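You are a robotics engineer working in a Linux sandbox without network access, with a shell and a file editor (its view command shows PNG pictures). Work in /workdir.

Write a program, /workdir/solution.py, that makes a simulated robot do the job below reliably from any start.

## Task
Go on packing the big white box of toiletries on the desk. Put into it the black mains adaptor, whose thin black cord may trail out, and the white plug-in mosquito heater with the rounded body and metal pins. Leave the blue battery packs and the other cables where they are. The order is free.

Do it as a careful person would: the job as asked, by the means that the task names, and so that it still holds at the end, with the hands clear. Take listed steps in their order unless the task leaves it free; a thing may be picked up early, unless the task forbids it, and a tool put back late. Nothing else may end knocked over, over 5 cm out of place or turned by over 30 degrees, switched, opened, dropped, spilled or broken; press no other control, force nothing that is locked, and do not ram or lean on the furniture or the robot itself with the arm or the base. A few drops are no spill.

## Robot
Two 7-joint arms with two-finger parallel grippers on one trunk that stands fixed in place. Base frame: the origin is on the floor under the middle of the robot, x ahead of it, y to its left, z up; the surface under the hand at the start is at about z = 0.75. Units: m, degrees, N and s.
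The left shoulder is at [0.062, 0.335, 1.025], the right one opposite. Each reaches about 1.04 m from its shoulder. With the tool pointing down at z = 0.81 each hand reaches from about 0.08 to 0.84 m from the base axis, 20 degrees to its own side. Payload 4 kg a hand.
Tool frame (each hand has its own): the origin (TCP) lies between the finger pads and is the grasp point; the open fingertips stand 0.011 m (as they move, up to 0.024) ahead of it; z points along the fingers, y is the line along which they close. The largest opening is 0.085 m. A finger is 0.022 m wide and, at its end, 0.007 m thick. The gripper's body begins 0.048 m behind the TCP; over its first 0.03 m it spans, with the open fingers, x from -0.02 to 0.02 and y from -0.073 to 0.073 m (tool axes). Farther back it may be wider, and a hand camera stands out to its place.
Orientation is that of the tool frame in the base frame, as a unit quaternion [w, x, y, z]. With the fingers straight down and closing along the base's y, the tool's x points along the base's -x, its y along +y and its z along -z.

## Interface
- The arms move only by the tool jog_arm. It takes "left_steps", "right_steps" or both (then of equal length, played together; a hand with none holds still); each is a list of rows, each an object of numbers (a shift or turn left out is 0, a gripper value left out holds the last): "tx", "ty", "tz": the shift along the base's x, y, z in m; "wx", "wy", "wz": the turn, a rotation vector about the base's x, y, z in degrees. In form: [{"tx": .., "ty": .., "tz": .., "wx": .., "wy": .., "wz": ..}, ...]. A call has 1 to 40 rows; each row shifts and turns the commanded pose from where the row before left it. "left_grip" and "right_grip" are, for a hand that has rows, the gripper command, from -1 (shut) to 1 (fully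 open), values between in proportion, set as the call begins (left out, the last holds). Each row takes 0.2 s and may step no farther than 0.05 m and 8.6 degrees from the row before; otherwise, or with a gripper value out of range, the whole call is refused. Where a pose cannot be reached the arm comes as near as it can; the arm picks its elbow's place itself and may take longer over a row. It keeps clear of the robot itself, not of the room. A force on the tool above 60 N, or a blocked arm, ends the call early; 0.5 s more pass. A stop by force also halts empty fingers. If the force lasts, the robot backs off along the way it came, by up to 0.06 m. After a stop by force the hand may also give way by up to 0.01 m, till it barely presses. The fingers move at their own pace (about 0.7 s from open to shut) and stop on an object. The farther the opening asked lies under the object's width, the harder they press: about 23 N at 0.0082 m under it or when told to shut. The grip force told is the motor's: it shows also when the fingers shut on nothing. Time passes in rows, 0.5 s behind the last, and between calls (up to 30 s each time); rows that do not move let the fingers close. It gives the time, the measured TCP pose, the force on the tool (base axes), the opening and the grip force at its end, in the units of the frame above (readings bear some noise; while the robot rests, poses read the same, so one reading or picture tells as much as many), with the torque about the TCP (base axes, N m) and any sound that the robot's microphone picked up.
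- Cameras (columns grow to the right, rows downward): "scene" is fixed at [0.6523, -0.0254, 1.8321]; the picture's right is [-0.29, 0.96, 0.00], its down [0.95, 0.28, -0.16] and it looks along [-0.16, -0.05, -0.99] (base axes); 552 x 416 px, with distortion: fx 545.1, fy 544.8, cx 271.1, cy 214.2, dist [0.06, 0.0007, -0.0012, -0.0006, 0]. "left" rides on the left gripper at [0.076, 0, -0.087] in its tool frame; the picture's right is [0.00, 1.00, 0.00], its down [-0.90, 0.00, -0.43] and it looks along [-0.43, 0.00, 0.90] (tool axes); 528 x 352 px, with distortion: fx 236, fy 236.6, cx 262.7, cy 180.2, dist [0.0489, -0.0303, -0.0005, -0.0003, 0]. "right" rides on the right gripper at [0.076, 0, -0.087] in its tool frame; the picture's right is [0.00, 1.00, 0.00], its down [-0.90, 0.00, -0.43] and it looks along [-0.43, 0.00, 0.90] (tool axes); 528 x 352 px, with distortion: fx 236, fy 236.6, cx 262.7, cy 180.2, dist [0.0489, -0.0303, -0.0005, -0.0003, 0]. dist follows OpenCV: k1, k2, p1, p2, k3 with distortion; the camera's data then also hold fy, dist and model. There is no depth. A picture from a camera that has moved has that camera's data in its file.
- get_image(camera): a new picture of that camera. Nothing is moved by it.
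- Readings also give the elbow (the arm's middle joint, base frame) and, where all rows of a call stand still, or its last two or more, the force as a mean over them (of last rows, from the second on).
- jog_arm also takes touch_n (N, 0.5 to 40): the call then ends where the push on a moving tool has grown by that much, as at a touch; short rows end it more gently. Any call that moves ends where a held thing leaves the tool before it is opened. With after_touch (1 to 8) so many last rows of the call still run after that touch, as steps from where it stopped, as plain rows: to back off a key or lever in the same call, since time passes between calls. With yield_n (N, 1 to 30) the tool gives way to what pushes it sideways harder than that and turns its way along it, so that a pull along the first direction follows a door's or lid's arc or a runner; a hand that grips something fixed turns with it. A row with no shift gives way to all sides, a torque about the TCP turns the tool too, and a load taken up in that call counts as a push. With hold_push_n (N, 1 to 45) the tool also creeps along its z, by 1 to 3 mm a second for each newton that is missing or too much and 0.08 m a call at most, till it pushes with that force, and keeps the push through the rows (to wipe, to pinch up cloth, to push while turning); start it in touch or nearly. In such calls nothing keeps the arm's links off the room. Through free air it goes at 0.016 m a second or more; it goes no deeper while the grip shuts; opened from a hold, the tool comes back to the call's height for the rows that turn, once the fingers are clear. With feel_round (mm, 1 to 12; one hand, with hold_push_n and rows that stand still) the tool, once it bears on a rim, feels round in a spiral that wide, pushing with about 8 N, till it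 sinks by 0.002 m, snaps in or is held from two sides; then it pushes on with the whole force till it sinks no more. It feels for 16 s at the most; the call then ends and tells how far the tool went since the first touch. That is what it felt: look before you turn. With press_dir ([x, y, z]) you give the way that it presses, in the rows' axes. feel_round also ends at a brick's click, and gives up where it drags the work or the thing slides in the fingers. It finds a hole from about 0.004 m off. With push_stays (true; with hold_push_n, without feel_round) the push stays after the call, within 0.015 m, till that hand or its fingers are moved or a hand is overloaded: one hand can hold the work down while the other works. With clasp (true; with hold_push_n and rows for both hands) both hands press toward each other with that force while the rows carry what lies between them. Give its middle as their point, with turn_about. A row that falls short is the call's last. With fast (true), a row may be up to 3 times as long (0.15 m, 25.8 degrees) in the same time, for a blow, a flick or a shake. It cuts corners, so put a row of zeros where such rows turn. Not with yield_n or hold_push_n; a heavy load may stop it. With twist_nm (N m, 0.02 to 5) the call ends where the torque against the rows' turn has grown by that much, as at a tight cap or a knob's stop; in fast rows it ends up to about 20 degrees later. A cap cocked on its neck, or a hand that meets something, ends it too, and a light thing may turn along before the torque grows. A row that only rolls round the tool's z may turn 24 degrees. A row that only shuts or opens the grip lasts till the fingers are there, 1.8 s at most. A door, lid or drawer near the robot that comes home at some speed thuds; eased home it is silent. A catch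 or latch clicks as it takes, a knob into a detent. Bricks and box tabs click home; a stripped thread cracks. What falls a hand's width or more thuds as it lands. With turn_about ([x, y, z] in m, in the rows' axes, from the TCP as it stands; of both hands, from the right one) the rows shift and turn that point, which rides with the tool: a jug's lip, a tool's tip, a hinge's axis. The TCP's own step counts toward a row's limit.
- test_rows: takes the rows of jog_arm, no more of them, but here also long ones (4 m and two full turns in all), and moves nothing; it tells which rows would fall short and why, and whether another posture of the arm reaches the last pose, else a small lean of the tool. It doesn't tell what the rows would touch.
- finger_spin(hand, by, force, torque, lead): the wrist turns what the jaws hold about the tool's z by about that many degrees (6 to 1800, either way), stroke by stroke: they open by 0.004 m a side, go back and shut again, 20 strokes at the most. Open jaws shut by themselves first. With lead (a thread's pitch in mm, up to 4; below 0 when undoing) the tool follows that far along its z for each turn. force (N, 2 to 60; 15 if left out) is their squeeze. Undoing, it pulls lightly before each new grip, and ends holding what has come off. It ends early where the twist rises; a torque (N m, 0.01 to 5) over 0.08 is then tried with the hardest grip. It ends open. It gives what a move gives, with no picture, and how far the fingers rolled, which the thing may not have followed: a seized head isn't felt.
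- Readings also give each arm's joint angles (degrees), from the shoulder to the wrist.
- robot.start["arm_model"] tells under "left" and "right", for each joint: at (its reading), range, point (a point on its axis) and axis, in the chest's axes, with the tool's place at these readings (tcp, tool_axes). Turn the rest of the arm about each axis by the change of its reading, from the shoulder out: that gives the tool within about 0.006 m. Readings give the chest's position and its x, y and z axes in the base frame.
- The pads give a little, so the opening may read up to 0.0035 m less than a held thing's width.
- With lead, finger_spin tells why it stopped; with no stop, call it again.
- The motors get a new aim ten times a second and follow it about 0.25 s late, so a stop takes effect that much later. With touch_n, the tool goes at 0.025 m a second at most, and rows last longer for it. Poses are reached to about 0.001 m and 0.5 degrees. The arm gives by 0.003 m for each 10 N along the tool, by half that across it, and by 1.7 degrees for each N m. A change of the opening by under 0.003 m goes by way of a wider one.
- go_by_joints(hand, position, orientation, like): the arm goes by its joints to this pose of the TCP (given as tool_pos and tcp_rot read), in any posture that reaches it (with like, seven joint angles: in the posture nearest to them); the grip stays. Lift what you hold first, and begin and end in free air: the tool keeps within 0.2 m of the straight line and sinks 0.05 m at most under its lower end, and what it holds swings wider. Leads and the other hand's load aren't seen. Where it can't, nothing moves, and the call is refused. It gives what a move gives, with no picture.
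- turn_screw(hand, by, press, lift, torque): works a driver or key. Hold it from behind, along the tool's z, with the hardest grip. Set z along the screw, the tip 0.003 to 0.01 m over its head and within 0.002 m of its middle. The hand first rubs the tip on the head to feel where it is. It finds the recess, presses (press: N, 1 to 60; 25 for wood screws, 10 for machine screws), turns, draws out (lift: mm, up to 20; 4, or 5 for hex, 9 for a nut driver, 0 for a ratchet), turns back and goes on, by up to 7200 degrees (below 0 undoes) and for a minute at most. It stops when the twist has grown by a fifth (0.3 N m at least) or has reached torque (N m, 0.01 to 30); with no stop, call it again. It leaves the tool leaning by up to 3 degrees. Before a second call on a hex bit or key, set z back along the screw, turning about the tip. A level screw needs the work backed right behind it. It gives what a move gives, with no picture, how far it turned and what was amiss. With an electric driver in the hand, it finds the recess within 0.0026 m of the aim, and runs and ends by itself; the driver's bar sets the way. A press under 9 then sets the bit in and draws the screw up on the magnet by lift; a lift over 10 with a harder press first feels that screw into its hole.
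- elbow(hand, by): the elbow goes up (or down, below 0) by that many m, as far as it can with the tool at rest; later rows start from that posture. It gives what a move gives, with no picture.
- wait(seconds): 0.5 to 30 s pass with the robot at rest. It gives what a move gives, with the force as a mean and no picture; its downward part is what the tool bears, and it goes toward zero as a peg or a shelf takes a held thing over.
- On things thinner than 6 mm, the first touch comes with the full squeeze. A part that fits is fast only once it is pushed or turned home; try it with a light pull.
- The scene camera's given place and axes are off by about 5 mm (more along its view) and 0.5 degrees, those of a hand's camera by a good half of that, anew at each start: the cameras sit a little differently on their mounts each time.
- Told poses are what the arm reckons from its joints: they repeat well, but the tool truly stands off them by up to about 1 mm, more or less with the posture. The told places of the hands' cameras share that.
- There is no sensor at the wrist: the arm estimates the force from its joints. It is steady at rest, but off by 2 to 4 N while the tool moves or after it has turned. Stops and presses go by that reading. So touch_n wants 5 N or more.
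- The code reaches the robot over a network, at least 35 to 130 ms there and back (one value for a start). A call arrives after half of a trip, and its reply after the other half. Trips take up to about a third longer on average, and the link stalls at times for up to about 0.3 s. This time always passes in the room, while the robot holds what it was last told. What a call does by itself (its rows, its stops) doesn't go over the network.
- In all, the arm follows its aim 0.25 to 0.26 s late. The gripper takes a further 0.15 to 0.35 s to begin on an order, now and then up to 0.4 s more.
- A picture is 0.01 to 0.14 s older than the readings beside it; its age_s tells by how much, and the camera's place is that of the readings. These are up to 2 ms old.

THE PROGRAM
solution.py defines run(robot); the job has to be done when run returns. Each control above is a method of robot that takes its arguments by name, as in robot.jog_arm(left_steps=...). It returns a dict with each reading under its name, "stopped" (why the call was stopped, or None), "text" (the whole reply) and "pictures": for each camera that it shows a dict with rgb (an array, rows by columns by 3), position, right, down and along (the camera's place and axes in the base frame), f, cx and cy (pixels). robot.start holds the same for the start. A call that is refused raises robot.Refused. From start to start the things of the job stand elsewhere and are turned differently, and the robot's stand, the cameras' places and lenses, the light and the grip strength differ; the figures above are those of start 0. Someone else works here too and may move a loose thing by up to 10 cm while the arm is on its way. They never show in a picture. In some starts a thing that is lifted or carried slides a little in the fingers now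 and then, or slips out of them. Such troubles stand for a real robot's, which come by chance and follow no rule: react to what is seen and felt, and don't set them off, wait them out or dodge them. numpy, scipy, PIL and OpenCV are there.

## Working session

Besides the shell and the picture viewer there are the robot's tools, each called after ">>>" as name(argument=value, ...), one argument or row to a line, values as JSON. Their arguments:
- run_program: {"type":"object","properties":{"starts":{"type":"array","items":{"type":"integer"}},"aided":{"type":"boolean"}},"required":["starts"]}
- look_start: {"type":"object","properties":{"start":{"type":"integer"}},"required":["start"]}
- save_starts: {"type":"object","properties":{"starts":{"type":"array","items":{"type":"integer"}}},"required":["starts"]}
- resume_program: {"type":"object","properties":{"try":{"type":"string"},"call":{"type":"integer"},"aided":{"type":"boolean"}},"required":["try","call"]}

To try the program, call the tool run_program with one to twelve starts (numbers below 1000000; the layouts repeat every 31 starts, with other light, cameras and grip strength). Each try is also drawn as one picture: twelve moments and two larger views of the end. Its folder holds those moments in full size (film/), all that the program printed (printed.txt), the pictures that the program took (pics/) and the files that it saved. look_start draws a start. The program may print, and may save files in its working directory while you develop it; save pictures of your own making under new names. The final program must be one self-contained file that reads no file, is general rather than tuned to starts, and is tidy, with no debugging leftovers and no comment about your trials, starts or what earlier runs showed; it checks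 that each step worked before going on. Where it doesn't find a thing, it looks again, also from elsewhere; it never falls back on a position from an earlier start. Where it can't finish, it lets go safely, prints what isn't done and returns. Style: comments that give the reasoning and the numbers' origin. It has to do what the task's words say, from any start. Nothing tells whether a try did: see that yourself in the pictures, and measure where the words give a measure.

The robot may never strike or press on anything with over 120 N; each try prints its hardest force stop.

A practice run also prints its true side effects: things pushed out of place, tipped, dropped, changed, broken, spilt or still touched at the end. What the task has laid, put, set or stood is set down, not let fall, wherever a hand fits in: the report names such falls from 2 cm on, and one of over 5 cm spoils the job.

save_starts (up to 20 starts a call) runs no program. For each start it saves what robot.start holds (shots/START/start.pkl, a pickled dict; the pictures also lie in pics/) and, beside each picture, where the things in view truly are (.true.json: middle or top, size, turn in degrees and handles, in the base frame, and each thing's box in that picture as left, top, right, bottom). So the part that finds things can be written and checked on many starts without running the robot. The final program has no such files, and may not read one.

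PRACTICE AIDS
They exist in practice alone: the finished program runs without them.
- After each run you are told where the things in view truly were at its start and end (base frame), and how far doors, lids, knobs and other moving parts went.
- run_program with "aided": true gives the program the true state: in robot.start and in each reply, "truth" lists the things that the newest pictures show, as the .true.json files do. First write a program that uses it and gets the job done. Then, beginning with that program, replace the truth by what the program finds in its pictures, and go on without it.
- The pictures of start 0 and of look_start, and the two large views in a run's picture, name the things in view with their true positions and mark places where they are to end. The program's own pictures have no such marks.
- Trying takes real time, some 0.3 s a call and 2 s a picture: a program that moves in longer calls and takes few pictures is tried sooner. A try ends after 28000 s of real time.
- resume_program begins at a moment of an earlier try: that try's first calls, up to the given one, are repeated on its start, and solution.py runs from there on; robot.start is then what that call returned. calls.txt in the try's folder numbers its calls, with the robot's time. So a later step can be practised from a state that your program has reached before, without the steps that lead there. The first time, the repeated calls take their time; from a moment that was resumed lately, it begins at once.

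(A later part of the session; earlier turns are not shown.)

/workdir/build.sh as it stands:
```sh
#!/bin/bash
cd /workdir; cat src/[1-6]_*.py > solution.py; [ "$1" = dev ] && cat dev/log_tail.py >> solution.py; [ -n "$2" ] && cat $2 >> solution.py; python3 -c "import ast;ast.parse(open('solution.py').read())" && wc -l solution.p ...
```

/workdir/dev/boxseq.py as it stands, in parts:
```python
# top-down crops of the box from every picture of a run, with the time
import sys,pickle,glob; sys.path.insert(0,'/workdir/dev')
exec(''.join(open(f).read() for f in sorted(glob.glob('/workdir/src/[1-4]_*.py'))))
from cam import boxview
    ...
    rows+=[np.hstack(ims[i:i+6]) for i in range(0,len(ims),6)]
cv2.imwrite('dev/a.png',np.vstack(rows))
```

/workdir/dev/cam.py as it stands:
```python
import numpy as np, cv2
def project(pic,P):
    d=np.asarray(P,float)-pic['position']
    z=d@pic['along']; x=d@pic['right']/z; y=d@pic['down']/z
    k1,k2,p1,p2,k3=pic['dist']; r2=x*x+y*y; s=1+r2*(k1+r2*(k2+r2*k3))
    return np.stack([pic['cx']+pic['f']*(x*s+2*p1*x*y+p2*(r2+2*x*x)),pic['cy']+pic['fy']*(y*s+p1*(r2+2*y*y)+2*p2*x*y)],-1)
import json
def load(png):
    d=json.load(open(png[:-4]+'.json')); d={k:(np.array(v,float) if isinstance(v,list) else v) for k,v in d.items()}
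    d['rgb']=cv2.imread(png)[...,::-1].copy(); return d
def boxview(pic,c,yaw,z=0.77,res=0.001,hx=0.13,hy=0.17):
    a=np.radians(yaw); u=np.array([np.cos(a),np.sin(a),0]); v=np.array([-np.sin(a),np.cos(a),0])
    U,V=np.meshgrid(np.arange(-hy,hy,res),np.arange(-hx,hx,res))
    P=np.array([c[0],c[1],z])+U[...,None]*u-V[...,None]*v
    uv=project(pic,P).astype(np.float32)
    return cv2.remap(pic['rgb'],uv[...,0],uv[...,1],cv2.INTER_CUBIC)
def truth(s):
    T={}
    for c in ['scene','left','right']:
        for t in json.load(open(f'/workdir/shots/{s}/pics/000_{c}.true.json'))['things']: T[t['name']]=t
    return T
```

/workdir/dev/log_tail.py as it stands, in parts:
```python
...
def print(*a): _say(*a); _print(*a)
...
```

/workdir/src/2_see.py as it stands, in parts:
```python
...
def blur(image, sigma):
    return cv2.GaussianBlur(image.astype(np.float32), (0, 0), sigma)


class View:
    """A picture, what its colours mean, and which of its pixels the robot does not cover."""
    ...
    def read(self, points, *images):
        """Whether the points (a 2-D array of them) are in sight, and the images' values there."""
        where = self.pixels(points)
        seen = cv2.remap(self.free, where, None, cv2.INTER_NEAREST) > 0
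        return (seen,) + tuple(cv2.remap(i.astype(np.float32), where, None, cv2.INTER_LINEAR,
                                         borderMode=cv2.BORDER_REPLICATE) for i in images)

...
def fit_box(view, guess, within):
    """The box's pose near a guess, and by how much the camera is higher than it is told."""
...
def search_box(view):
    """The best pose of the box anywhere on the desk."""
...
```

>>> run_program(
  starts=[1000,2001,3002,4003,50004,60005,70006,80007,900008,100009,200010,300011],
)

```text
start 1000: the program ran to its end; ended at 99 s after 53 calls; force stops 0; side effects: none; picture: runs/012_start1000/film.png
truly, at the start (base frame, m): black mains adaptor middle [0.514, -0.194, 0.765], turned -92.0 degrees; big white box middle [0.754, -0.089, 0.812], turned 97.0 degrees; white plug-in mosquito heater middle [0.53, 0.108, 0.764], turned -90.0 degrees; black cord of the mains adaptor middle [0.424, -0.197, 0.756]; barrel plug of the mains adaptor middle [0.512, -0.403, 0.754], turned -169.0 degrees; cap of the toner bottle middle [0.644, -0.018, 0.765], turned -80.0 degrees
truly, at the end (base frame, m): black mains adaptor middle [0.802, -0.154, 0.789], turned -81.0 degrees; big white box middle [0.754, -0.089, 0.812], turned 97.0 degrees; white plug-in mosquito heater middle [0.806, -0.062, 0.767], turned -25.0 degrees; red switch of the socket block middle [0.33, 0.655, 0.778], turned to -12.0 degrees (shut -12.0, open 12.0); barrel plug of the mains adaptor middle [0.578, -0.237, 0.754], turned 146.0 degrees
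truly, parts that move: red switch of the socket block turns from -12 (shut) to 12 (open) degrees: -12 at the start, -12 to -12 on the way, -12 at the end
The mosquito heater lies in the box.
The mains adaptor lies in the box.

start 2001: the program ran to its end; ended at 98 s after 52 calls; force stops 0; side effects: none; picture: runs/012_start2001/film.png
truly, at the start (base frame, m): black mains adaptor middle [0.564, -0.144, 0.765], turned -92.0 degrees; big white box middle [0.781, -0.028, 0.812], turned 73.0 degrees; white plug-in mosquito heater middle [0.58, 0.158, 0.764], turned -90.0 degrees; black cord of the mains adaptor middle [0.474, -0.147, 0.756]; barrel plug of the mains adaptor middle [0.562, -0.353, 0.754], turned -169.0 degrees; white carton of thread middle [0.679, -0.137, 0.762], turned 73.0 degrees; cap of the toner bottle middle [0.709, 0.078, 0.765], turned -105.0 degrees; white carton of cotton buds middle [0.681, -0.103, 0.765], turned 73.0 degrees
truly, at the end (base frame, m): black mains adaptor middle [0.816, -0.122, 0.787], turned -100.0 degrees; big white box middle [0.781, -0.028, 0.812], turned 73.0 degrees; white plug-in mosquito heater middle [0.791, 0.057, 0.785], turned -44.0 degrees
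The mosquito heater lies in the box.
The mains adaptor lies in the box.

start 3002: the program ran to its end; ended at 93 s after 54 calls; force stops 0; side effects: none; picture: runs/012_start3002/film.png
truly, at the start (base frame, m): black mains adaptor middle [0.514, -0.144, 0.765], turned -92.0 degrees; big white box middle [0.748, 0.0, 0.812], turned 96.0 degrees; white plug-in mosquito heater middle [0.53, 0.158, 0.764], turned -90.0 degrees; black cord of the mains adaptor middle [0.424, -0.147, 0.756]; barrel plug of the mains adaptor middle [0.512, -0.353, 0.754], turned -169.0 degrees
truly, at the end (base frame, m): black mains adaptor middle [0.788, -0.059, 0.79], turned 6.0 degrees; big white box middle [0.748, 0.0, 0.812], turned 96.0 degrees; white plug-in mosquito heater middle [0.799, 0.028, 0.767], turned 173.0 degrees
The mosquito heater lies in the box.
The mains adaptor lies in the box.

start 4003: the program ran to its end; ended at 102 s after 52 calls; force stops 0; side effects: none; picture: runs/012_start4003/film.png
truly, at the start (base frame, m): black mains adaptor middle [0.514, -0.094, 0.765], turned -92.0 degrees; big white box middle [0.713, 0.007, 0.812], turned 88.0 degrees; white plug-in mosquito heater middle [0.53, 0.208, 0.764], turned -90.0 degrees; black cord of the mains adaptor middle [0.424, -0.097, 0.756]; barrel plug of the mains adaptor middle [0.512, -0.303, 0.754], turned -169.0 degrees; white carton of cotton buds middle [0.635, -0.091, 0.765], turned 88.0 degrees; white carton of thread middle [0.642, -0.125, 0.762], turned 88.0 degrees; brown bottle of toner middle [0.649, 0.09, 0.765], turned -92.0 degrees; brown bottle of hair oil middle [0.642, 0.056, 0.765], turned 88.0 degrees; white tube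 of shampoo middle [0.67, -0.025, 0.76], turned 88.0 degrees; white usb charger middle [0.721, -0.091, 0.766], turned 177.0 degrees; flat white carton of floss middle [0.715, -0.127, 0.758], turned 88.0 degrees; slim white toothbrush carton middle [0.709, -0.059, 0.762], turned 88.0 degrees; cap of the hair oil bottle middle [0.674, 0.054, 0.765], turned 88.0 degrees; cap of the shampoo tube middle [0.727, -0.028, 0.767], turned 88.0 degrees; broad white shoe cloth carton middle [0.715, 0.129, 0.762], turned 88.0 degrees
truly, at the end (base frame, m): black mains adaptor middle [0.674, -0.039, 0.787], turned 88.0 degrees; big white box middle [0.713, 0.007, 0.812], turned 88.0 degrees; white plug-in mosquito heater middle [0.763, -0.073, 0.786], turned -104.0 degrees
The mosquito heater lies in the box.
The mains adaptor lies in the box.

start 50004: the program ran to its end; ended at 94 s after 53 calls; force stops 0; side effects: none; picture: runs/012_start50004/film.png
truly, at the start (base frame, m): black mains adaptor middle [0.564, -0.144, 0.765], turned -92.0 degrees; big white box middle [0.785, 0.029, 0.812], turned -75.0 degrees; white plug-in mosquito heater middle [0.58, 0.158, 0.764], turned -90.0 degrees; black cord of the mains adaptor middle [0.474, -0.147, 0.756]; barrel plug of the mains adaptor middle [0.562, -0.353, 0.754], turned -169.0 degrees; cap of the body lotion tube middle [0.713, -0.077, 0.767], turned -74.0 degrees
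truly, at the end (base frame, m): black mains adaptor middle [0.816, 0.09, 0.787], turned 25.0 degrees; big white box middle [0.785, 0.029, 0.812], turned -75.0 degrees; white plug-in mosquito heater middle [0.87, -0.054, 0.787], turned -75.0 degrees
The mosquito heater lies in the box.
The mains adaptor lies in the box.

start 60005: the program ran to its end; ended at 101 s after 60 calls; force stops 0; side effects: none; picture: runs/012_start60005/film.png
truly, at the start (base frame, m): black mains adaptor middle [0.564, -0.194, 0.765], turned -92.0 degrees; big white box middle [0.772, -0.012, 0.812], turned -93.0 degrees; white plug-in mosquito heater middle [0.58, 0.108, 0.764], turned -90.0 degrees; black cord of the mains adaptor middle [0.474, -0.197, 0.756]
truly, at the end (base frame, m): black mains adaptor middle [0.746, 0.073, 0.793], turned 175.0 degrees; big white box middle [0.772, -0.012, 0.812], turned -93.0 degrees; white plug-in mosquito heater middle [0.822, 0.041, 0.784], turned -93.0 degrees
The mosquito heater lies in the box.
The mains adaptor lies in the box.

start 70006: the program ran to its end; ended at 95 s after 52 calls; force stops 0; side effects: none; picture: runs/012_start70006/film.png
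truly, at the start (base frame, m): black mains adaptor middle [0.514, -0.194, 0.765], turned -92.0 degrees; big white box middle [0.754, -0.089, 0.812], turned 97.0 degrees; white plug-in mosquito heater middle [0.53, 0.108, 0.764], turned -90.0 degrees; black cord of the mains adaptor middle [0.424, -0.197, 0.756]; barrel plug of the mains adaptor middle [0.512, -0.403, 0.754], turned -169.0 degrees; white carton of cotton buds middle [0.692, -0.198, 0.765], turned 97.0 degrees; white carton of thread middle [0.704, -0.23, 0.762], turned 97.0 degrees; small yellow pack of plasters middle [0.659, -0.108, 0.759], turned 95.0 degrees
truly, at the end (base frame, m): black mains adaptor middle [0.787, -0.151, 0.788], turned -82.0 degrees; big white box middle [0.754, -0.089, 0.812], turned 97.0 degrees; white plug-in mosquito heater middle [0.81, -0.066, 0.769], turned 67.0 degrees
The mosquito heater lies in the box.
The mains adaptor lies in the box.

start 80007: the program ran to its end; ended at 102 s after 54 calls; force stops 0; side effects: none; picture: runs/012_start80007/film.png
truly, at the start (base frame, m): black mains adaptor middle [0.514, -0.144, 0.765], turned -92.0 degrees; big white box middle [0.768, 0.021, 0.812], turned -88.0 degrees; white plug-in mosquito heater middle [0.53, 0.158, 0.764], turned -90.0 degrees; white carton of cotton pads middle [0.691, 0.152, 0.762], turned -88.0 degrees; black cord of the mains adaptor middle [0.424, -0.147, 0.756]
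truly, at the end (base frame, m): black mains adaptor middle [0.801, 0.072, 0.787], turned -73.0 degrees; big white box middle [0.768, 0.021, 0.812], turned -88.0 degrees; white plug-in mosquito heater middle [0.829, -0.078, 0.787], turned -88.0 degrees; red switch of the socket block middle [0.33, 0.705, 0.778], turned to -12.0 degrees (shut -12.0, open 12.0)
truly, parts that move: red switch of the socket block turns from -12 (shut) to 12 (open) degrees: -12 at the start, -12 to -12 on the way, -12 at the end
The mosquito heater lies in the box.
The mains adaptor lies in the box.

start 900008: the program ran to its end; ended at 95 s after 53 calls; force stops 0; side effects: none; picture: runs/012_start900008/film.png
truly, at the start (base frame, m): black mains adaptor middle [0.514, -0.194, 0.765], turned -92.0 degrees; big white box middle [0.731, -0.042, 0.812], turned -90.0 degrees; white plug-in mosquito heater middle [0.53, 0.108, 0.764], turned -90.0 degrees; black cord of the mains adaptor middle [0.424, -0.197, 0.756]; white carton of cotton pads middle [0.659, 0.091, 0.762], turned -90.0 degrees; barrel plug of the mains adaptor middle [0.512, -0.403, 0.754], turned -169.0 degrees; cap of the body lotion tube middle [0.635, -0.127, 0.767], turned -89.0 degrees; black comb middle [0.71, -0.003, 0.795], turned -82.0 degrees
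truly, at the end (base frame, m): black mains adaptor middle [0.772, 0.002, 0.788], turned 16.0 degrees; big white box middle [0.731, -0.042, 0.812], turned -90.0 degrees; white plug-in mosquito heater middle [0.707, -0.134, 0.782], turned 90.0 degrees; barrel plug of the mains adaptor middle [0.556, -0.212, 0.754], turned 152.0 degrees
The mosquito heater lies in the box.
The mains adaptor lies in the box.

start 100009: the program ran to its end; ended at 123 s after 68 calls; force stops 0; side effects: none; picture: runs/012_start100009/film.png
truly, at the start (base frame, m): black mains adaptor middle [0.514, -0.094, 0.765], turned -92.0 degrees; big white box middle [0.745, 0.076, 0.812], turned -86.0 degrees; white plug-in mosquito heater middle [0.53, 0.208, 0.764], turned -90.0 degrees; white carton of cotton pads middle [0.664, 0.204, 0.762], turned -86.0 degrees; black cord of the mains adaptor middle [0.424, -0.097, 0.756]
truly, at the end (base frame, m): black mains adaptor middle [0.75, 0.165, 0.794], turned 9.0 degrees; big white box middle [0.745, 0.076, 0.812], turned -86.0 degrees; white plug-in mosquito heater middle [0.738, -0.006, 0.778], turned 86.0 degrees
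The mosquito heater lies in the box.
Setback with the mains adaptor: the left arm stopped in row 3 (left hand): the held thing left the tool; the commanded pose is now the measured one.
The mains adaptor lies in the box.

start 200010: the program ran to its end; ended at 100 s after 52 calls; force stops 0; side effects: none; picture: runs/012_start200010/film.png
truly, at the start (base frame, m): black mains adaptor middle [0.564, -0.194, 0.765], turned -92.0 degrees; big white box middle [0.789, -0.123, 0.812], turned -79.0 degrees; white plug-in mosquito heater middle [0.58, 0.108, 0.764], turned -90.0 degrees
truly, at the end (base frame, m): black mains adaptor middle [0.833, -0.134, 0.782], turned 120.0 degrees; big white box middle [0.789, -0.123, 0.812], turned -79.0 degrees; white plug-in mosquito heater middle [0.809, -0.2, 0.775], turned 101.0 degrees
The mosquito heater lies in the box.
The mains adaptor lies in the box.

start 300011: the program ran to its end; ended at 96 s after 52 calls; force stops 0; side effects: none; picture: runs/012_start300011/film.png
truly, at the start (base frame, m): black mains adaptor middle [0.514, -0.144, 0.765], turned -92.0 degrees; big white box middle [0.712, -0.047, 0.812], turned 84.0 degrees; white plug-in mosquito heater middle [0.53, 0.158, 0.764], turned -90.0 degrees; black cord of the mains adaptor middle [0.424, -0.147, 0.756]
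truly, at the end (base frame, m): black mains adaptor middle [0.655, -0.093, 0.787], turned 86.0 degrees; big white box middle [0.712, -0.047, 0.812], turned 84.0 degrees; white plug-in mosquito heater middle [0.763, -0.128, 0.786], turned -117.0 degrees; red switch of the socket block middle [0.33, 0.705, 0.778], turned to -12.0 degrees (shut -12.0, open 12.0)
truly, parts that move: red switch of the socket block turns from -12 (shut) to 12 (open) degrees: -12 at the start, -12 to -12 on the way, -12 at the end
The mosquito heater lies in the box.
The mains adaptor lies in the box.
```

```bash
cd /workdir; grep -v "\* box\|ranked" runs/012_start100009/log.txt | cut -c1-170 | sed -n '/heater lies/,$p'
```

```text
The mosquito heater lies in the box.
 * guess_thing Thing(mains adaptor L0 [ 0.508 -0.084] 210 s=0.58)
     60.7 r+12 travel<look_from_above<find_on_desk    [ 0.4857 -0.1066  0.9596] y-135 p25 w0.0853 g0 F[5.0, -3.8, -3.5] 
   pic 14 right look_from_above<find_on_desk<try_packing
   pic 15 scene check_box<find_on_desk<try_packing
 * find_thing Thing(mains adaptor L0 [ 0.517 -0.085] -148 s=0.91)
     66.3 l+14 travel<choose<pick_up                  [ 0.4982 -0.0969  0.9389] y212 p25 w0.0663 g0 F[0.0, 0.4, -1.5] 
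 * can_follow True
 * choose Plan(2.81 Grip(left t0 p25 aside 0.000 open 0.066 c=0.00) Place([ 0.096 -0.009] 135 h=0.026 c=2.81))
   pic 16 left go_down_to<pick_up<try_packing
   pic 17 scene check_box<go_down_to<pick_up
 * see_again Thing(mains adaptor L0 [ 0.513 -0.084] -150 s=0.82)
     72.4 l 25 sink<go_down_to<pick_up                [ 0.4933 -0.0952  0.8247] y210 p25 w0.0663 g0 F[-0.9, -0.6, -1.9] 
   pic 18 left go_down_to<pick_up<try_packing
 * see_again Thing(mains adaptor L0 [ 0.514 -0.085] -148 s=0.70)
     75.4 l 11 sink<go_down_to<pick_up                [ 0.4942 -0.0966  0.7798] y212 p25 w0.0663 g0 F[-0.5, -0.1, 2.4] 
     77.1 l  1 set_opening<pick_up<try_packing        [ 0.4943 -0.0968  0.7801] y212 p25 w0.0429 g23 F[0.6, -0.9, 2.2] 
     78.1 l  8 rise<pick_up<try_packing               [ 0.4945 -0.0964  0.7842] y212 p25 w0.0429 g22 F[0.3, -1.1, 0.5] stopped in row 3 (left hand): the held thing left t
Setback with the mains adaptor: the left arm stopped in row 3 (left hand): the held thing left the tool; the commanded pose is now the measured one.
     79.3 l  1 set_opening<let_go<free_hands          [ 0.4943 -0.0966  0.7844] y212 p25 w0.0549 g0 F[0.0, 0.1, 1.4] 
     81.6 l  8 rise<let_go<free_hands                 [ 0.4947 -0.0958  0.94  ] y212 p25 w0.0549 g0 F[1.1, -1.5, 1.6] 
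 * guess_thing Thing(mains adaptor L0 [ 0.508 -0.084] 210 s=0.58)
     86.5 r+13 travel<look_from_above<find_on_desk    [ 0.4843 -0.1064  0.9591] y-135 p25 w0.0853 g0 F[4.5, -3.3, -3.9] 
   pic 19 right look_from_above<find_on_desk<try_packing
   pic 20 scene check_box<find_on_desk<try_packing
 * find_thing Thing(mains adaptor L0 [ 0.518 -0.086] -148 s=0.91)
     92.2 l+14 travel<choose<pick_up                  [ 0.5003 -0.0978  0.9382] y212 p25 w0.0655 g0 F[1.9, -1.5, 1.9] 
 * can_follow True
 * choose Plan(2.81 Grip(left t0 p25 aside 0.000 open 0.066 c=0.00) Place([ 0.096 -0.009] 135 h=0.026 c=2.81))
   pic 21 left go_down_to<pick_up<try_packing
   pic 22 scene check_box<go_down_to<pick_up
 * see_again Thing(mains adaptor L0 [ 0.514 -0.086] -148 s=0.86)
     98.2 l 25 sink<go_down_to<pick_up                [ 0.4941 -0.098   0.8255] y212 p25 w0.0655 g0 F[-1.9, 2.0, -0.5] 
   pic 23 left go_down_to<pick_up<try_packing
 * see_again Thing(mains adaptor L0 [ 0.516 -0.087] -148 s=0.70)
    101.2 l 11 sink<go_down_to<pick_up                [ 0.4964 -0.0986  0.7799] y212 p25 w0.0655 g0 F[2.7, -0.2, 0.3] 
    103.1 l  1 set_opening<pick_up<try_packing        [ 0.4964 -0.0987  0.7801] y212 p25 w0.0432 g23 F[2.9, -0.3, 0.7] 
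    105.2 l  8 rise<pick_up<try_packing               [ 0.497  -0.0987  0.9402] y212 p25 w0.0432 g23 F[1.3, -0.7, -1.2] 
 * pick_up [Thing(mains adaptor L0 [ 0.516 -0.087] -148 s=0.70), Plan(2.81 Grip(left t0 p25 aside 0.000 open 0.066 c=0.00) Place([ 0.096 -0.009] 135 h=0.026 c=2.81))]
    107.6 l  9 travel<put_in<try_packing              [0.7298 0.1578 0.94  ] y229 p25 w0.0432 g23 F[1.0, -0.9, -1.7] 
   pic 24 left put_in<try_packing<run
    113.4 l 25 sink<land<put_in                       [0.7318 0.1571 0.8195] y229 p25 w0.0432 g23 F[-0.7, 1.8, 2.0] 
    116.2 l 22 sink<land<put_in                       [0.7328 0.1569 0.8092] y229 p25 w0.0432 g23 F[0.1, -1.8, -1.3] stopped in row 11 (left hand): the force on the tool 
    117.3 l  1 set_opening<let_go<put_in              [0.7328 0.1569 0.8092] y229 p25 w0.0551 g0 F[0.3, -1.6, -1.6] 
    119.4 l  7 rise<let_go<put_in                     [0.7324 0.1581 0.9398] y229 p25 w0.0551 g0 F[1.5, -2.2, -3.0] 
 * put_in Place([ 0.096 -0.009] 135 h=0.026 c=2.81)
   pic 25 left try_packing<run<run
 * dark_body_at True
The mains adaptor lies in the box.
    123.3 l 14 travel<park<run                        [0.3806 0.4391 1.1002] y130 p35 w0.0551 g0 F[-0.1, -0.1, -0.5] 
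```

View /workdir/runs/012_start100009/film.png

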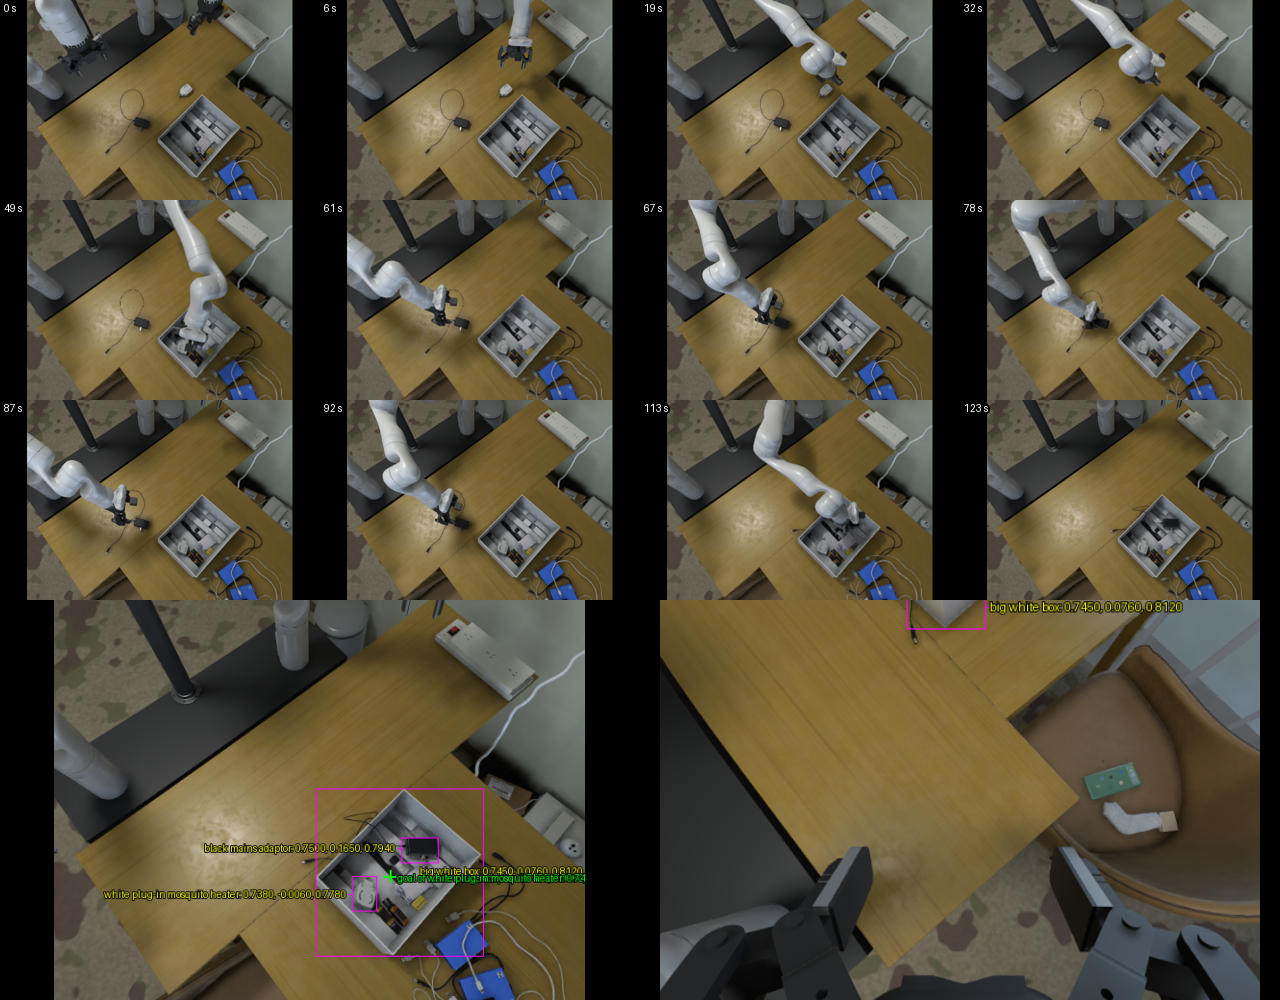

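```bash
cd /workdir && cat > dev/stats.py <<'E'
import sys,pickle,glob,re,numpy as np,os
for r in sys.argv[1:]:
    E=pickle.load(open(r+'/events.pkl','rb')); o=r.split('/')[-1].ljust(16)
    txt=open(r+('/log.txt' if os.path.exists(r+'/log.txt') else '/printed.txt')).read()
    for k in ('mosquito heater','mains adaptor'):
        g=[e[2] for e in E if e[0]=='guess_thing' and e[2]['kind']==k][0]
        f=[e[2] for e in E if e[0] in('find_thing','see_again') and e[2]['kind']==k]
        o+=' | %s moved %2.0f minscore %.2f'%(k[:5],1000*max(np.linalg.norm(t['xy']-g['xy']) for t in f),min(t['score'] for t in f))
    P=[e[2] for e in E if e[0]=='put_in']; G=[e[2] for e in E if e[0]=='pick_up']
    z=[float(m.group(1)) for m in re.finditer(r'set_opening<let_go<put_in\s+\[\s*\S+\s+\S+\s+([\d.]+)',txt)]
    for p,g,zz in zip(P,G[-len(P):] if len(G)>len(P) else G,z):
        o+=' | c%.1f h%2.0f land %+3.0f'%(p['cost'],p['height']*1000,1000*(zz-0.753-p['height']-g[1][1]['offset'][2]))
    print(o)
E
python3 dev/stats.py runs/009* runs/010* runs/011* runs/012*
```

```text
009_start1       | mosqu moved  9 minscore 0.75 | mains moved  4 minscore 0.77 | c3.8 h18 land  +3 | c1.0 h20 land  +3
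009_start14      | mosqu moved 33 minscore 0.82 | mains moved  8 minscore 0.78 | c1.1 h 4 land  -3 | c1.3 h20 land  +6
009_start3       | mosqu moved  4 minscore 0.71 | mains moved  9 minscore 0.66 | c2.4 h24 land  +2 | c1.9 h 2 land  +4
010_start10      | mosqu moved 37 minscore 0.73 | mains moved  4 minscore 0.68 | c2.6 h20 land  -1 | c2.4 h26 land  +1
010_start12      | mosqu moved  7 minscore 0.78 | mains moved  6 minscore 0.74 | c2.7 h30 land  +2 | c4.4 h 0 land  +4
010_start13      | mosqu moved 10 minscore 0.75 | mains moved  3 minscore 0.67 | c3.6 h20 land  -1 | c2.1 h18 land  +2
010_start17      | mosqu moved 10 minscore 0.75 | mains moved  6 minscore 0.68 | c2.8 h20 land  -4 | c4.6 h20 land  +1
010_start18      | mosqu moved 14 minscore 0.75 | mains moved  2 minscore 0.71 | c1.8 h18 land  -1 | c2.5 h20 land  +6
010_start7       | mosqu moved  6 minscore 0.76 | mains moved  4 minscore 0.73 | c3.5 h22 land  -1 | c1.3 h20 land  +2
010_start8       | mosqu moved  6 minscore 0.77 | mains moved  7 minscore 0.78 | c0.6 h18 land  +1 | c3.0 h24 land  +4
010_start9       | mosqu moved  6 minscore 0.70 | mains moved  3 minscore 0.68 | c3.9 h 8 land -10 | c2.6 h24 land  +9
011_start19      | mosqu moved 49 minscore 0.72 | mains moved  2 minscore 0.72 | c3.4 h20 land  -0 | c1.3 h 2 land  +1
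011_start20      | mosqu moved  7 minscore 0.72 | mains moved  3 minscore 0.75 | c6.2 h16 land -13 | c1.5 h16 land  +6
011_start21      | mosqu moved  6 minscore 0.59 | mains moved  4 minscore 0.62 | c3.1 h22 land  +3 | c1.1 h20 land  +3
011_start23      | mosqu moved  5 minscore 0.73 | mains moved  4 minscore 0.80 | c6.2 h20 land  +1 | c4.8 h18 land  +2
011_start24      | mosqu moved 16 minscore 0.64 | mains moved 11 minscore 0.65 | c3.7 h24 land  -0 | c1.4 h20 land  +8
011_start26      | mosqu moved  4 minscore 0.79 | mains moved 10 minscore 0.76 | c1.2 h18 land  +2 | c3.0 h18 land +16
011_start27      | mosqu moved  4 minscore 0.77 | mains moved  3 minscore 0.75 | c2.6 h18 land  +2 | c1.8 h20 land  +9
011_start28      | mosqu moved  4 minscore 0.78 | mains moved  2 minscore 0.74 | c0.7 h 2 land  -5 | c2.5 h28 land  +1
011_start29      | mosqu moved  6 minscore 0.74 | mains moved  6 minscore 0.73 | c2.5 h 8 land  -4 | c3.6 h18 land  +5
011_start31      | mosqu moved  5 minscore 0.72 | mains moved  2 minscore 0.74 | c0.3 h 0 land  +0 | c2.1 h26 land  -5
011_start33      | mosqu moved  2 minscore 0.81 | mains moved  3 minscore 0.77 | c2.6 h18 land  -0 | c2.0 h24 land  +4
011_start36      | mosqu moved  5 minscore 0.73 | mains moved  6 minscore 0.73 | c1.7 h20 land  -2 | c2.0 h20 land +10
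012_start1000    | mosqu moved  4 minscore 0.72 | mains moved  8 minscore 0.74 | c3.0 h 4 land  -7 | c1.5 h20 land  +5
012_start100009  | mosqu moved  7 minscore 0.76 | mains moved 10 minscore 0.70 | c2.3 h18 land  +0 | c2.8 h26 land  +1
012_start200010  | mosqu moved  4 minscore 0.79 | mains moved 15 minscore 0.78 | c2.3 h18 land  +1 | c4.5 h12 land  +8
012_start2001    | mosqu moved  6 minscore 0.73 | mains moved  8 minscore 0.65 | c2.8 h18 land  +5 | c2.6 h20 land  -0
012_start300011  | mosqu moved  9 minscore 0.76 | mains moved  6 minscore 0.65 | c0.6 h20 land  -0 | c3.4 h20 land  +5
012_start3002    | mosqu moved 13 minscore 0.66 | mains moved  5 minscore 0.73 | c3.4 h 0 land  +0 | c0.7 h18 land  +5
012_start4003    | mosqu moved  1 minscore 0.76 | mains moved  3 minscore 0.72 | c1.6 h20 land  +0 | c3.3 h20 land  +8
012_start50004   | mosqu moved  5 minscore 0.74 | mains moved  4 minscore 0.77 | c3.8 h18 land  +0 | c1.0 h18 land  +2
012_start60005   | mosqu moved  3 minscore 0.80 | mains moved  7 minscore 0.85 | c1.3 h20 land  -1 | c6.2 h32 land  -3
012_start70006   | mosqu moved  4 minscore 0.75 | mains moved  6 minscore 0.79 | c3.2 h 4 land  -0 | c0.8 h20 land  +2
012_start80007   | mosqu moved 11 minscore 0.74 | mains moved 12 minscore 0.73 | c2.5 h22 land  -2 | c1.1 h20 land  -1
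012_start900008  | mosqu moved  6 minscore 0.75 | mains moved  5 minscore 0.67 | c2.6 h16 land  +2 | c1.0 h18 land  +3
```

```bash
cd /workdir && cp solution.py dev/v2_dev.py && cat > solution.py <<'E'
import pickle
def run(robot):
    robot.jog_arm(left_steps=[{"ty":0.04}]*7, right_steps=[{"ty":-0.03}]*7)
    L=[]
    for i in range(45):
        r=robot.wait(seconds=2.0)
        L.append((r['time_s'],robot.get_image(camera='scene')['pictures']['scene']))
    pickle.dump((dict(r),L),open('watch.pkl','wb'))
E
```

```text
(no output)
```

>>> run_program(
  starts=[29,31,14,5,2,12,18,36],
)

```text
start 29: the program ran to its end; ended at 127 s after 91 calls; force stops 0; side effects: none; picture: runs/013_start29/film.png
truly, at the start (base frame, m): black mains adaptor middle [0.564, -0.194, 0.765], turned -92.0 degrees; big white box middle [0.789, -0.123, 0.812], turned -79.0 degrees; white plug-in mosquito heater middle [0.58, 0.108, 0.764], turned -90.0 degrees
truly, at the end (base frame, m): black mains adaptor middle [0.564, -0.194, 0.765], turned -92.0 degrees; big white box middle [0.789, -0.123, 0.812], turned -79.0 degrees; white plug-in mosquito heater middle [0.58, 0.108, 0.764], turned -90.0 degrees

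start 31: the program ran to its end; ended at 120 s after 91 calls; force stops 0; side effects: none; picture: runs/013_start31/film.png
truly, at the start (base frame, m): black mains adaptor middle [0.514, -0.144, 0.765], turned -92.0 degrees; big white box middle [0.723, -0.128, 0.812], turned 80.0 degrees; white plug-in mosquito heater middle [0.53, 0.158, 0.764], turned -90.0 degrees; black cord of the mains adaptor middle [0.424, -0.147, 0.756]; barrel plug of the mains adaptor middle [0.512, -0.353, 0.754], turned -169.0 degrees; white carton of cotton buds middle [0.632, -0.211, 0.765], turned 80.0 degrees; white carton of thread middle [0.633, -0.246, 0.762], turned 79.0 degrees; small yellow pack of plasters middle [0.627, -0.106, 0.759], turned 78.0 degrees
truly, at the end (base frame, m): black mains adaptor middle [0.514, -0.144, 0.765], turned -92.0 degrees; big white box middle [0.721, -0.141, 0.812], turned 79.0 degrees; white plug-in mosquito heater middle [0.53, 0.158, 0.764], turned -90.0 degrees; barrel plug of the mains adaptor middle [0.512, -0.353, 0.754], turned -169.0 degrees

start 14: the program ran to its end; ended at 120 s after 91 calls; force stops 0; side effects: none; picture: runs/013_start14/film.png
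truly, at the start (base frame, m): black mains adaptor middle [0.514, -0.194, 0.765], turned -92.0 degrees; big white box middle [0.714, 0.094, 0.813], turned -84.0 degrees; white plug-in mosquito heater middle [0.53, 0.108, 0.764], turned -90.0 degrees; white carton of cotton pads middle [0.63, 0.221, 0.763], turned -84.0 degrees; cap of the body lotion tube middle [0.625, 0.016, 0.768], turned -89.0 degrees; black cord of the mains adaptor middle [0.424, -0.197, 0.756]; white usb charger middle [0.693, 0.191, 0.766], turned 95.0 degrees; cap of the shampoo tube middle [0.696, 0.127, 0.767], turned -85.0 degrees; flat white carton of floss middle [0.695, 0.227, 0.758], turned -84.0 degrees
truly, at the end (base frame, m): black mains adaptor middle [0.514, -0.194, 0.765], turned -92.0 degrees; big white box middle [0.714, 0.094, 0.813], turned -84.0 degrees; white plug-in mosquito heater middle [0.53, 0.108, 0.764], turned -90.0 degrees; black cord of the mains adaptor middle [0.424, -0.197, 0.756]

start 5: the program ran to its end; ended at 119 s after 91 calls; force stops 0; side effects: none; picture: runs/013_start5/film.png
truly, at the start (base frame, m): black mains adaptor middle [0.564, -0.094, 0.765], turned -92.0 degrees; big white box middle [0.772, 0.017, 0.812], turned -96.0 degrees; white plug-in mosquito heater middle [0.58, 0.208, 0.764], turned -90.0 degrees; black cord of the mains adaptor middle [0.474, -0.097, 0.756]; barrel plug of the mains adaptor middle [0.562, -0.303, 0.754], turned -169.0 degrees; cap of the body lotion tube middle [0.667, -0.057, 0.767], turned -95.0 degrees
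truly, at the end (base frame, m): black mains adaptor middle [0.564, -0.094, 0.765], turned -92.0 degrees; big white box middle [0.773, 0.023, 0.812], turned -96.0 degrees; white plug-in mosquito heater middle [0.58, 0.208, 0.764], turned -90.0 degrees; barrel plug of the mains adaptor middle [0.562, -0.303, 0.754], turned -169.0 degrees; black cord of the mains adaptor middle [0.474, -0.097, 0.756]

start 2: the program ran to its end; ended at 124 s after 91 calls; force stops 0; side effects: none; picture: runs/013_start2/film.png
truly, at the start (base frame, m): black mains adaptor middle [0.514, -0.144, 0.765], turned -92.0 degrees; big white box middle [0.745, 0.031, 0.812], turned -84.0 degrees; white plug-in mosquito heater middle [0.53, 0.158, 0.764], turned -90.0 degrees; white carton of cotton pads middle [0.66, 0.156, 0.762], turned -84.0 degrees; black cord of the mains adaptor middle [0.424, -0.147, 0.756]; flat white carton of floss middle [0.725, 0.163, 0.758], turned -84.0 degrees; white usb charger middle [0.723, 0.127, 0.766], turned 5.0 degrees
truly, at the end (base frame, m): black mains adaptor middle [0.514, -0.144, 0.765], turned -92.0 degrees; big white box middle [0.745, 0.031, 0.812], turned -84.0 degrees; white plug-in mosquito heater middle [0.53, 0.158, 0.764], turned -90.0 degrees; red switch of the socket block middle [0.33, 0.705, 0.778], turned to -12.0 degrees (shut -12.0, open 12.0); barrel plug of the mains adaptor middle [0.512, -0.353, 0.754], turned -169.0 degrees; black cord of the mains adaptor middle [0.424, -0.147, 0.756]
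truly, parts that move: red switch of the socket block turns from -12 (shut) to 12 (open) degrees: -12 at the start, -12 to -12 on the way, -12 at the end

start 12: the program ran to its end; ended at 121 s after 91 calls; force stops 0; side effects: none; picture: runs/013_start12/film.png
truly, at the start (base frame, m): black mains adaptor middle [0.564, -0.144, 0.765], turned -92.0 degrees; big white box middle [0.798, 0.04, 0.812], turned 90.0 degrees; white plug-in mosquito heater middle [0.58, 0.158, 0.764], turned -90.0 degrees
truly, at the end (base frame, m): black mains adaptor middle [0.564, -0.144, 0.765], turned -92.0 degrees; big white box middle [0.798, 0.042, 0.812], turned 91.0 degrees; white plug-in mosquito heater middle [0.58, 0.158, 0.764], turned -90.0 degrees; red switch of the socket block middle [0.38, 0.705, 0.778], turned to -12.0 degrees (shut -12.0, open 12.0)
truly, parts that move: red switch of the socket block turns from -12 (shut) to 12 (open) degrees: -12 at the start, -12 to -12 on the way, -12 at the end

start 18: the program ran to its end; ended at 121 s after 91 calls; force stops 0; side effects: none; picture: runs/013_start18/film.png
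truly, at the start (base frame, m): black mains adaptor middle [0.514, -0.094, 0.765], turned -92.0 degrees; big white box middle [0.724, -0.06, 0.812], turned -97.0 degrees; white plug-in mosquito heater middle [0.53, 0.208, 0.764], turned -90.0 degrees; black cord of the mains adaptor middle [0.424, -0.097, 0.756]; cap of the body lotion tube middle [0.618, -0.132, 0.767], turned -96.0 degrees; barrel plug of the mains adaptor middle [0.512, -0.303, 0.754], turned -169.0 degrees; white tube of body lotion middle [0.671, -0.138, 0.76], turned -96.0 degrees; broad white shoe cloth carton middle [0.712, -0.182, 0.762], turned -97.0 degrees; cap of the shampoo tube middle [0.713, -0.034, 0.767], turned -94.0 degrees; black comb middle [0.715, -0.053, 0.755], turned -103.0 degrees
truly, at the end (base frame, m): black mains adaptor middle [0.514, -0.094, 0.765], turned -92.0 degrees; big white box middle [0.724, -0.06, 0.812], turned -97.0 degrees; white plug-in mosquito heater middle [0.53, 0.208, 0.764], turned -90.0 degrees; barrel plug of the mains adaptor middle [0.512, -0.303, 0.754], turned -169.0 degrees; black cord of the mains adaptor middle [0.424, -0.097, 0.756]; cap of the body lotion tube middle [0.619, -0.132, 0.767], turned -96.0 degrees

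start 36: the program ran to its end; ended at 122 s after 91 calls; force stops 0; side effects: none; picture: runs/013_start36/film.png
truly, at the start (base frame, m): black mains adaptor middle [0.564, -0.094, 0.765], turned -92.0 degrees; big white box middle [0.772, 0.017, 0.812], turned -96.0 degrees; white plug-in mosquito heater middle [0.58, 0.208, 0.764], turned -90.0 degrees; black cord of the mains adaptor middle [0.474, -0.097, 0.756]; barrel plug of the mains adaptor middle [0.562, -0.303, 0.754], turned -169.0 degrees; cap of the body lotion tube middle [0.667, -0.057, 0.767], turned -95.0 degrees
truly, at the end (base frame, m): black mains adaptor middle [0.564, -0.094, 0.765], turned -92.0 degrees; big white box middle [0.773, 0.023, 0.812], turned -96.0 degrees; white plug-in mosquito heater middle [0.58, 0.208, 0.764], turned -90.0 degrees; barrel plug of the mains adaptor middle [0.562, -0.303, 0.754], turned -169.0 degrees
```

```bash
cd /workdir && cp solution.py dev/watch.py && ./build.sh dev && cat > dev/lapse.py <<'E'
import sys,pickle,glob; sys.path.insert(0,'/workdir/dev')
exec(''.join(open(f).read() for f in sorted(glob.glob('/workdir/src/[1-4]_*.py'))))
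from cam import boxview
rows=[]
for r in sys.argv[1:]:
    st,L=pickle.load(open(r+'/watch.pkl','rb')); V=[View('scene',p,st) for t,p in L]; b=search_box(V[0]); ims=[]; prev=None; o=''; o2=''; cur=b
    for (t,p),v in zip(L,V):
        p={k:(np.array(x) if isinstance(x,list) else x) for k,x in p.items()}
        im=boxview(p,b.xy,b.yaw,0.77,0.0016,0.12,0.16)[...,::-1]
        g=blur(np.log(im.mean(-1)+10),1.5); g-=np.median(g)
        if prev is not None: o+='%3d'%min(99,(np.abs(g-prev)>0.12).sum()*0.0256)
        prev=g; cur=fit_box(v,cur,0.006)[0]; o2+='%3d'%(1000*np.linalg.norm(cur.xy-b.xy))
        im=np.clip(im*(170/np.percentile(im,80)),0,255).astype(np.uint8).copy()
        cv2.putText(im,'%s %.0fs'%(r.split('start')[-1],t),(3,14),0,0.5,(0,0,255),2); ims.append(im)
    print(r[-8:],'chg',o); print('         box',o2)
    rows.append(np.hstack(ims[::5]))
cv2.imwrite('dev/a.png',np.vstack(rows))
E
python3 dev/lapse.py runs/013_start{29,31,14,5,36,2,12,18}
```

```text
1103 solution.py
_start29 chg  19 99 99 48 99 99 99 99 99 99 99 99 99 99 99 77 65 99 66 99 99 16  0  0  0  0  0  0  0  0  0  0  0  0  0  0  0  0  0  0  0  0  0  0
         box   0  0  0  0  0  0  0  0  0  0  0  0  0  0  0  0  0  0  0  0  0  0  0  0  0  0  0  0  0  0  0  0  0  0  0  0  0  0  0  0  0  0  0  0  0
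_start31 chg  87 99 99 52  0  0  0  0  0  0  0  0  0  0  0  0  0  0  0  0  0  0  0  0  0  0  0  0  0  0  0  0  0  0  0  0  0  0  0  0  0  0  0  0
         box   0  0  5 11 13 13 13 13 13 13 13 13 13 13 13 13 13 13 13 13 13 13 13 13 13 13 13 13 13 13 13 13 13 13 13 13 13 13 13 13 13 13 13 13 13
_start14 chg   0  0  0  0  0  0  0  0  0  0  0  0  0  0  0  0  0  0  0  0  0  0  0  0  0  0  0  0  0  0  0  0  0  0  0  0  0  0  0  0  0  0  0  0
         box   0  0  0  0  0  0  0  0  0  0  0  0  0  0  0  0  0  0  0  0  0  0  0  0  0  0  0  0  0  0  0  0  0  0  0  0  0  0  0  0  0  0  0  0  0
3_start5 chg  39 99 99 29 99 99 93 99 81 99 99 99 19 36 39  0  0  0  0  0  0  0  0  0  0  0  0  0  0  0  0  0  0  0  0  0  0  0  0  0  0  0  0  0
         box   0  0  0  0  0  0  0  1  1  1  1  1  6  6  6  6  6  6  6  6  6  6  6  6  6  6  6  6  6  6  6  6  6  6  6  6  6  6  6  6  6  6  6  6  6
_start36 chg  18 99 99 41 99 40 99 99 70 99 99 71 36 56  0  0  0  0  0  0  0  0  0  0  0  0  0  0  0  0  0  0  0  0  0  0  0  0  0  0  0  0  0  0
         box   0  0  0  0  0  0  1  1  1  1  1  5  6  6  6  6  6  6  6  6  6  6  6  6  6  6  6  6  6  6  6  6  6  6  6  6  6  6  6  6  6  6  6  6  6
3_start2 chg   0  0  0  0  0  0  0  0  0  0  0  0  0  0  0  0  0  0  0  0  0  0  0  0  0  0  0  0  0  0  0  0  0  0  0  0  0  0  0  0  0  0  0  0
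         box   0  0  0  0  0  0  0  0  0  0  0  0  0  0  0  0  0  0  0  0  0  0  0  0  0  0  0  0  0  0  0  0  0  0  0  0  0  0  0  0  0  0  0  0  0
_start12 chg  33 91 55 61 99 84 62 99 99 99 59 95 99 99 99 77 99 99 55 99 72 60 92 23 99 99 99 21 15 99 99 99 13 28 21 99 20 33 65 98 39 77 42 66
         box   0  0  0  0  0  0  0  0  0  0  0  0  0  0  0  0  0  0  1  1  2  2  2  1  2  2  2  2  2  2  2  2  2  2  2  2  2  2  2  2  2  2  2  2  2
_start18 chg  99 82 47 39 99 70 99 46 99 59  0  0  0  0  0  0  0  0  0  0  0  0  0  0  0  0  0  0  0  0  0  0  0  0  0  0  0  0  0  0  0  0  0  0
         box   0  0  0  0  0  0  0  0  0  0  0  0  0  0  0  0  0  0  0  0  0  0  0  0  0  0  0  0  0  0  0  0  0  0  0  0  0  0  0  0  0  0  0  0  0
```

View /workdir/dev/a.png

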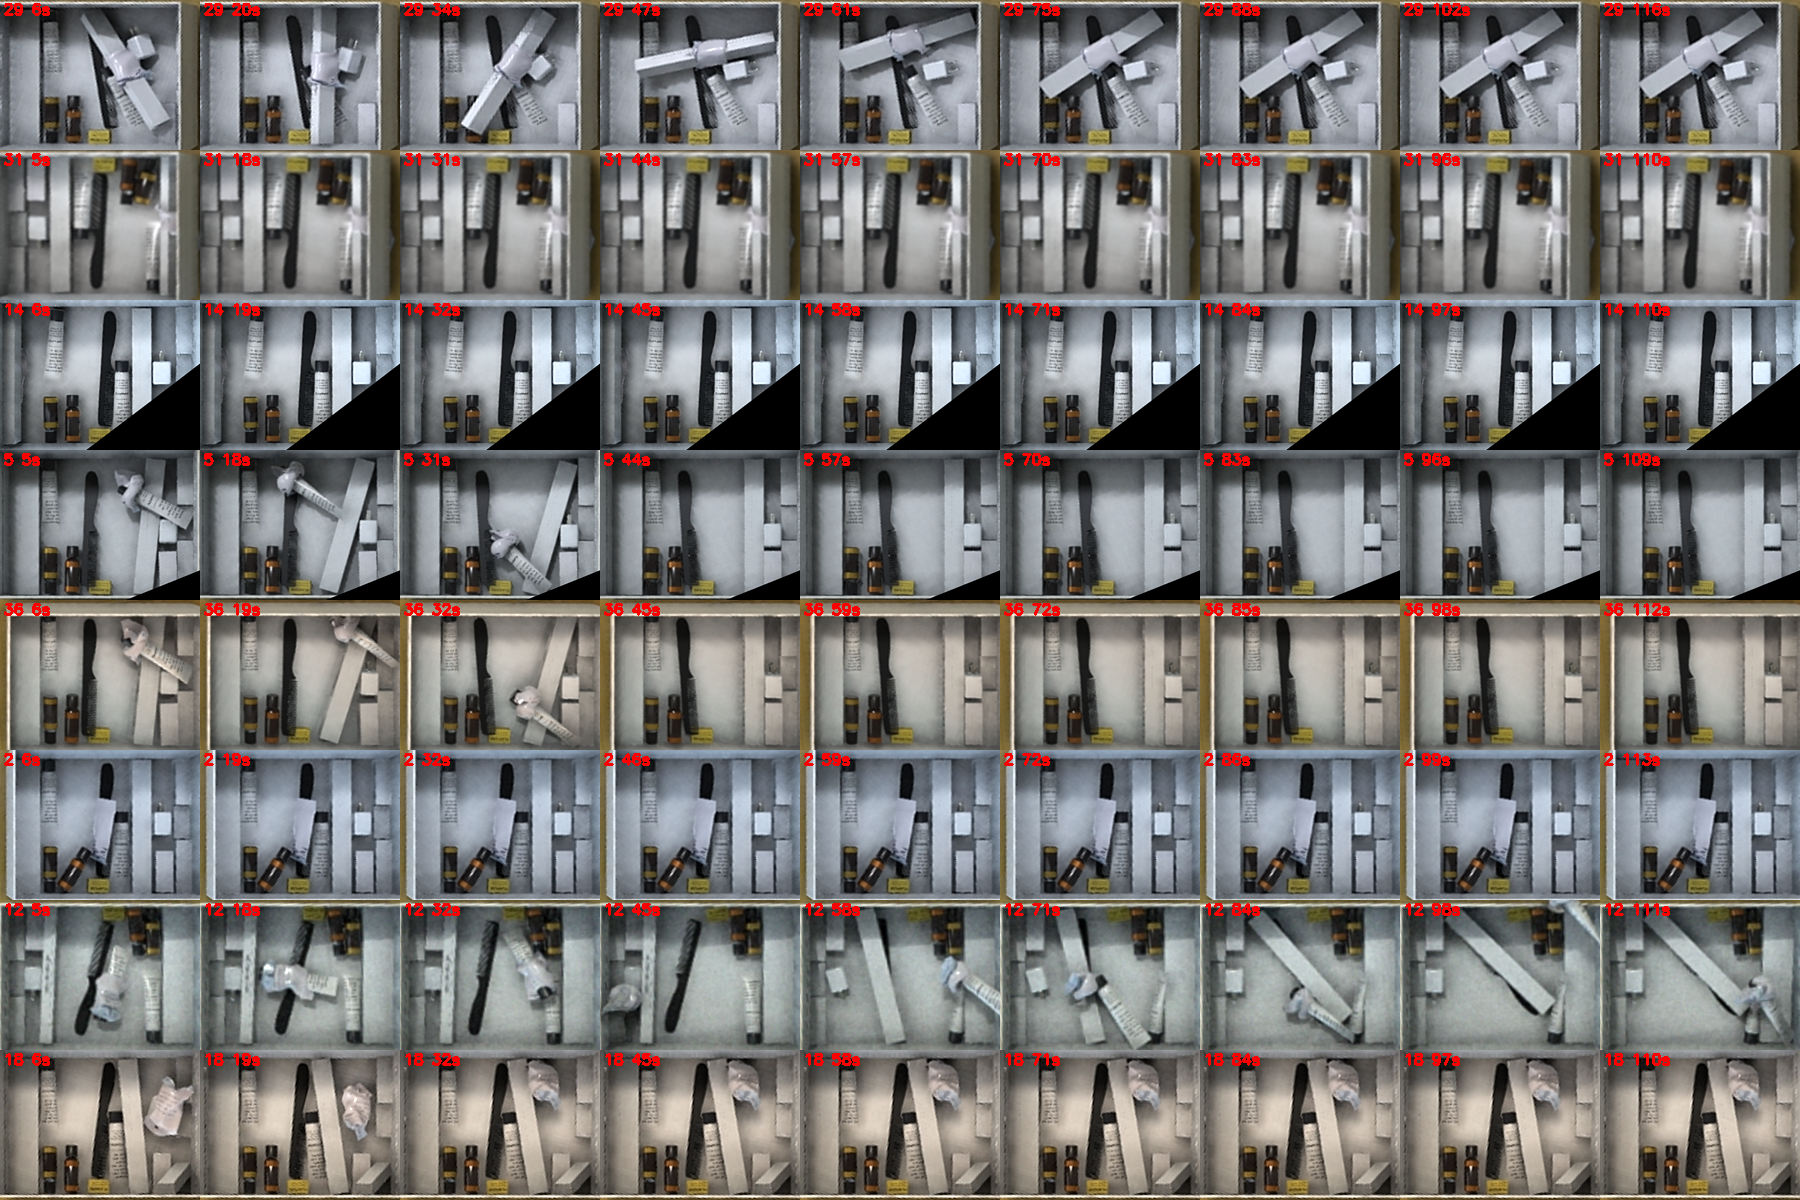

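```bash
cd /workdir && tail -n 2 runs/011_start29/calls.txt runs/011_start31/calls.txt | cut -c1-150; cat > solution.py <<'E'
import pickle
def run(robot):
    L=[]
    for i in range(40):
        r=robot.wait(seconds=2.0)
        L.append((r['time_s'],robot.get_image(camera='scene')['pictures']['scene']))
    pickle.dump((dict(r),L),open('watch.pkl','wb'))
E
```

```text
==> runs/011_start29/calls.txt <==
52 89.6 s get_image
53 93.0 s jog_arm

==> runs/011_start31/calls.txt <==
51 87.8 s get_image
52 91.6 s jog_arm
```

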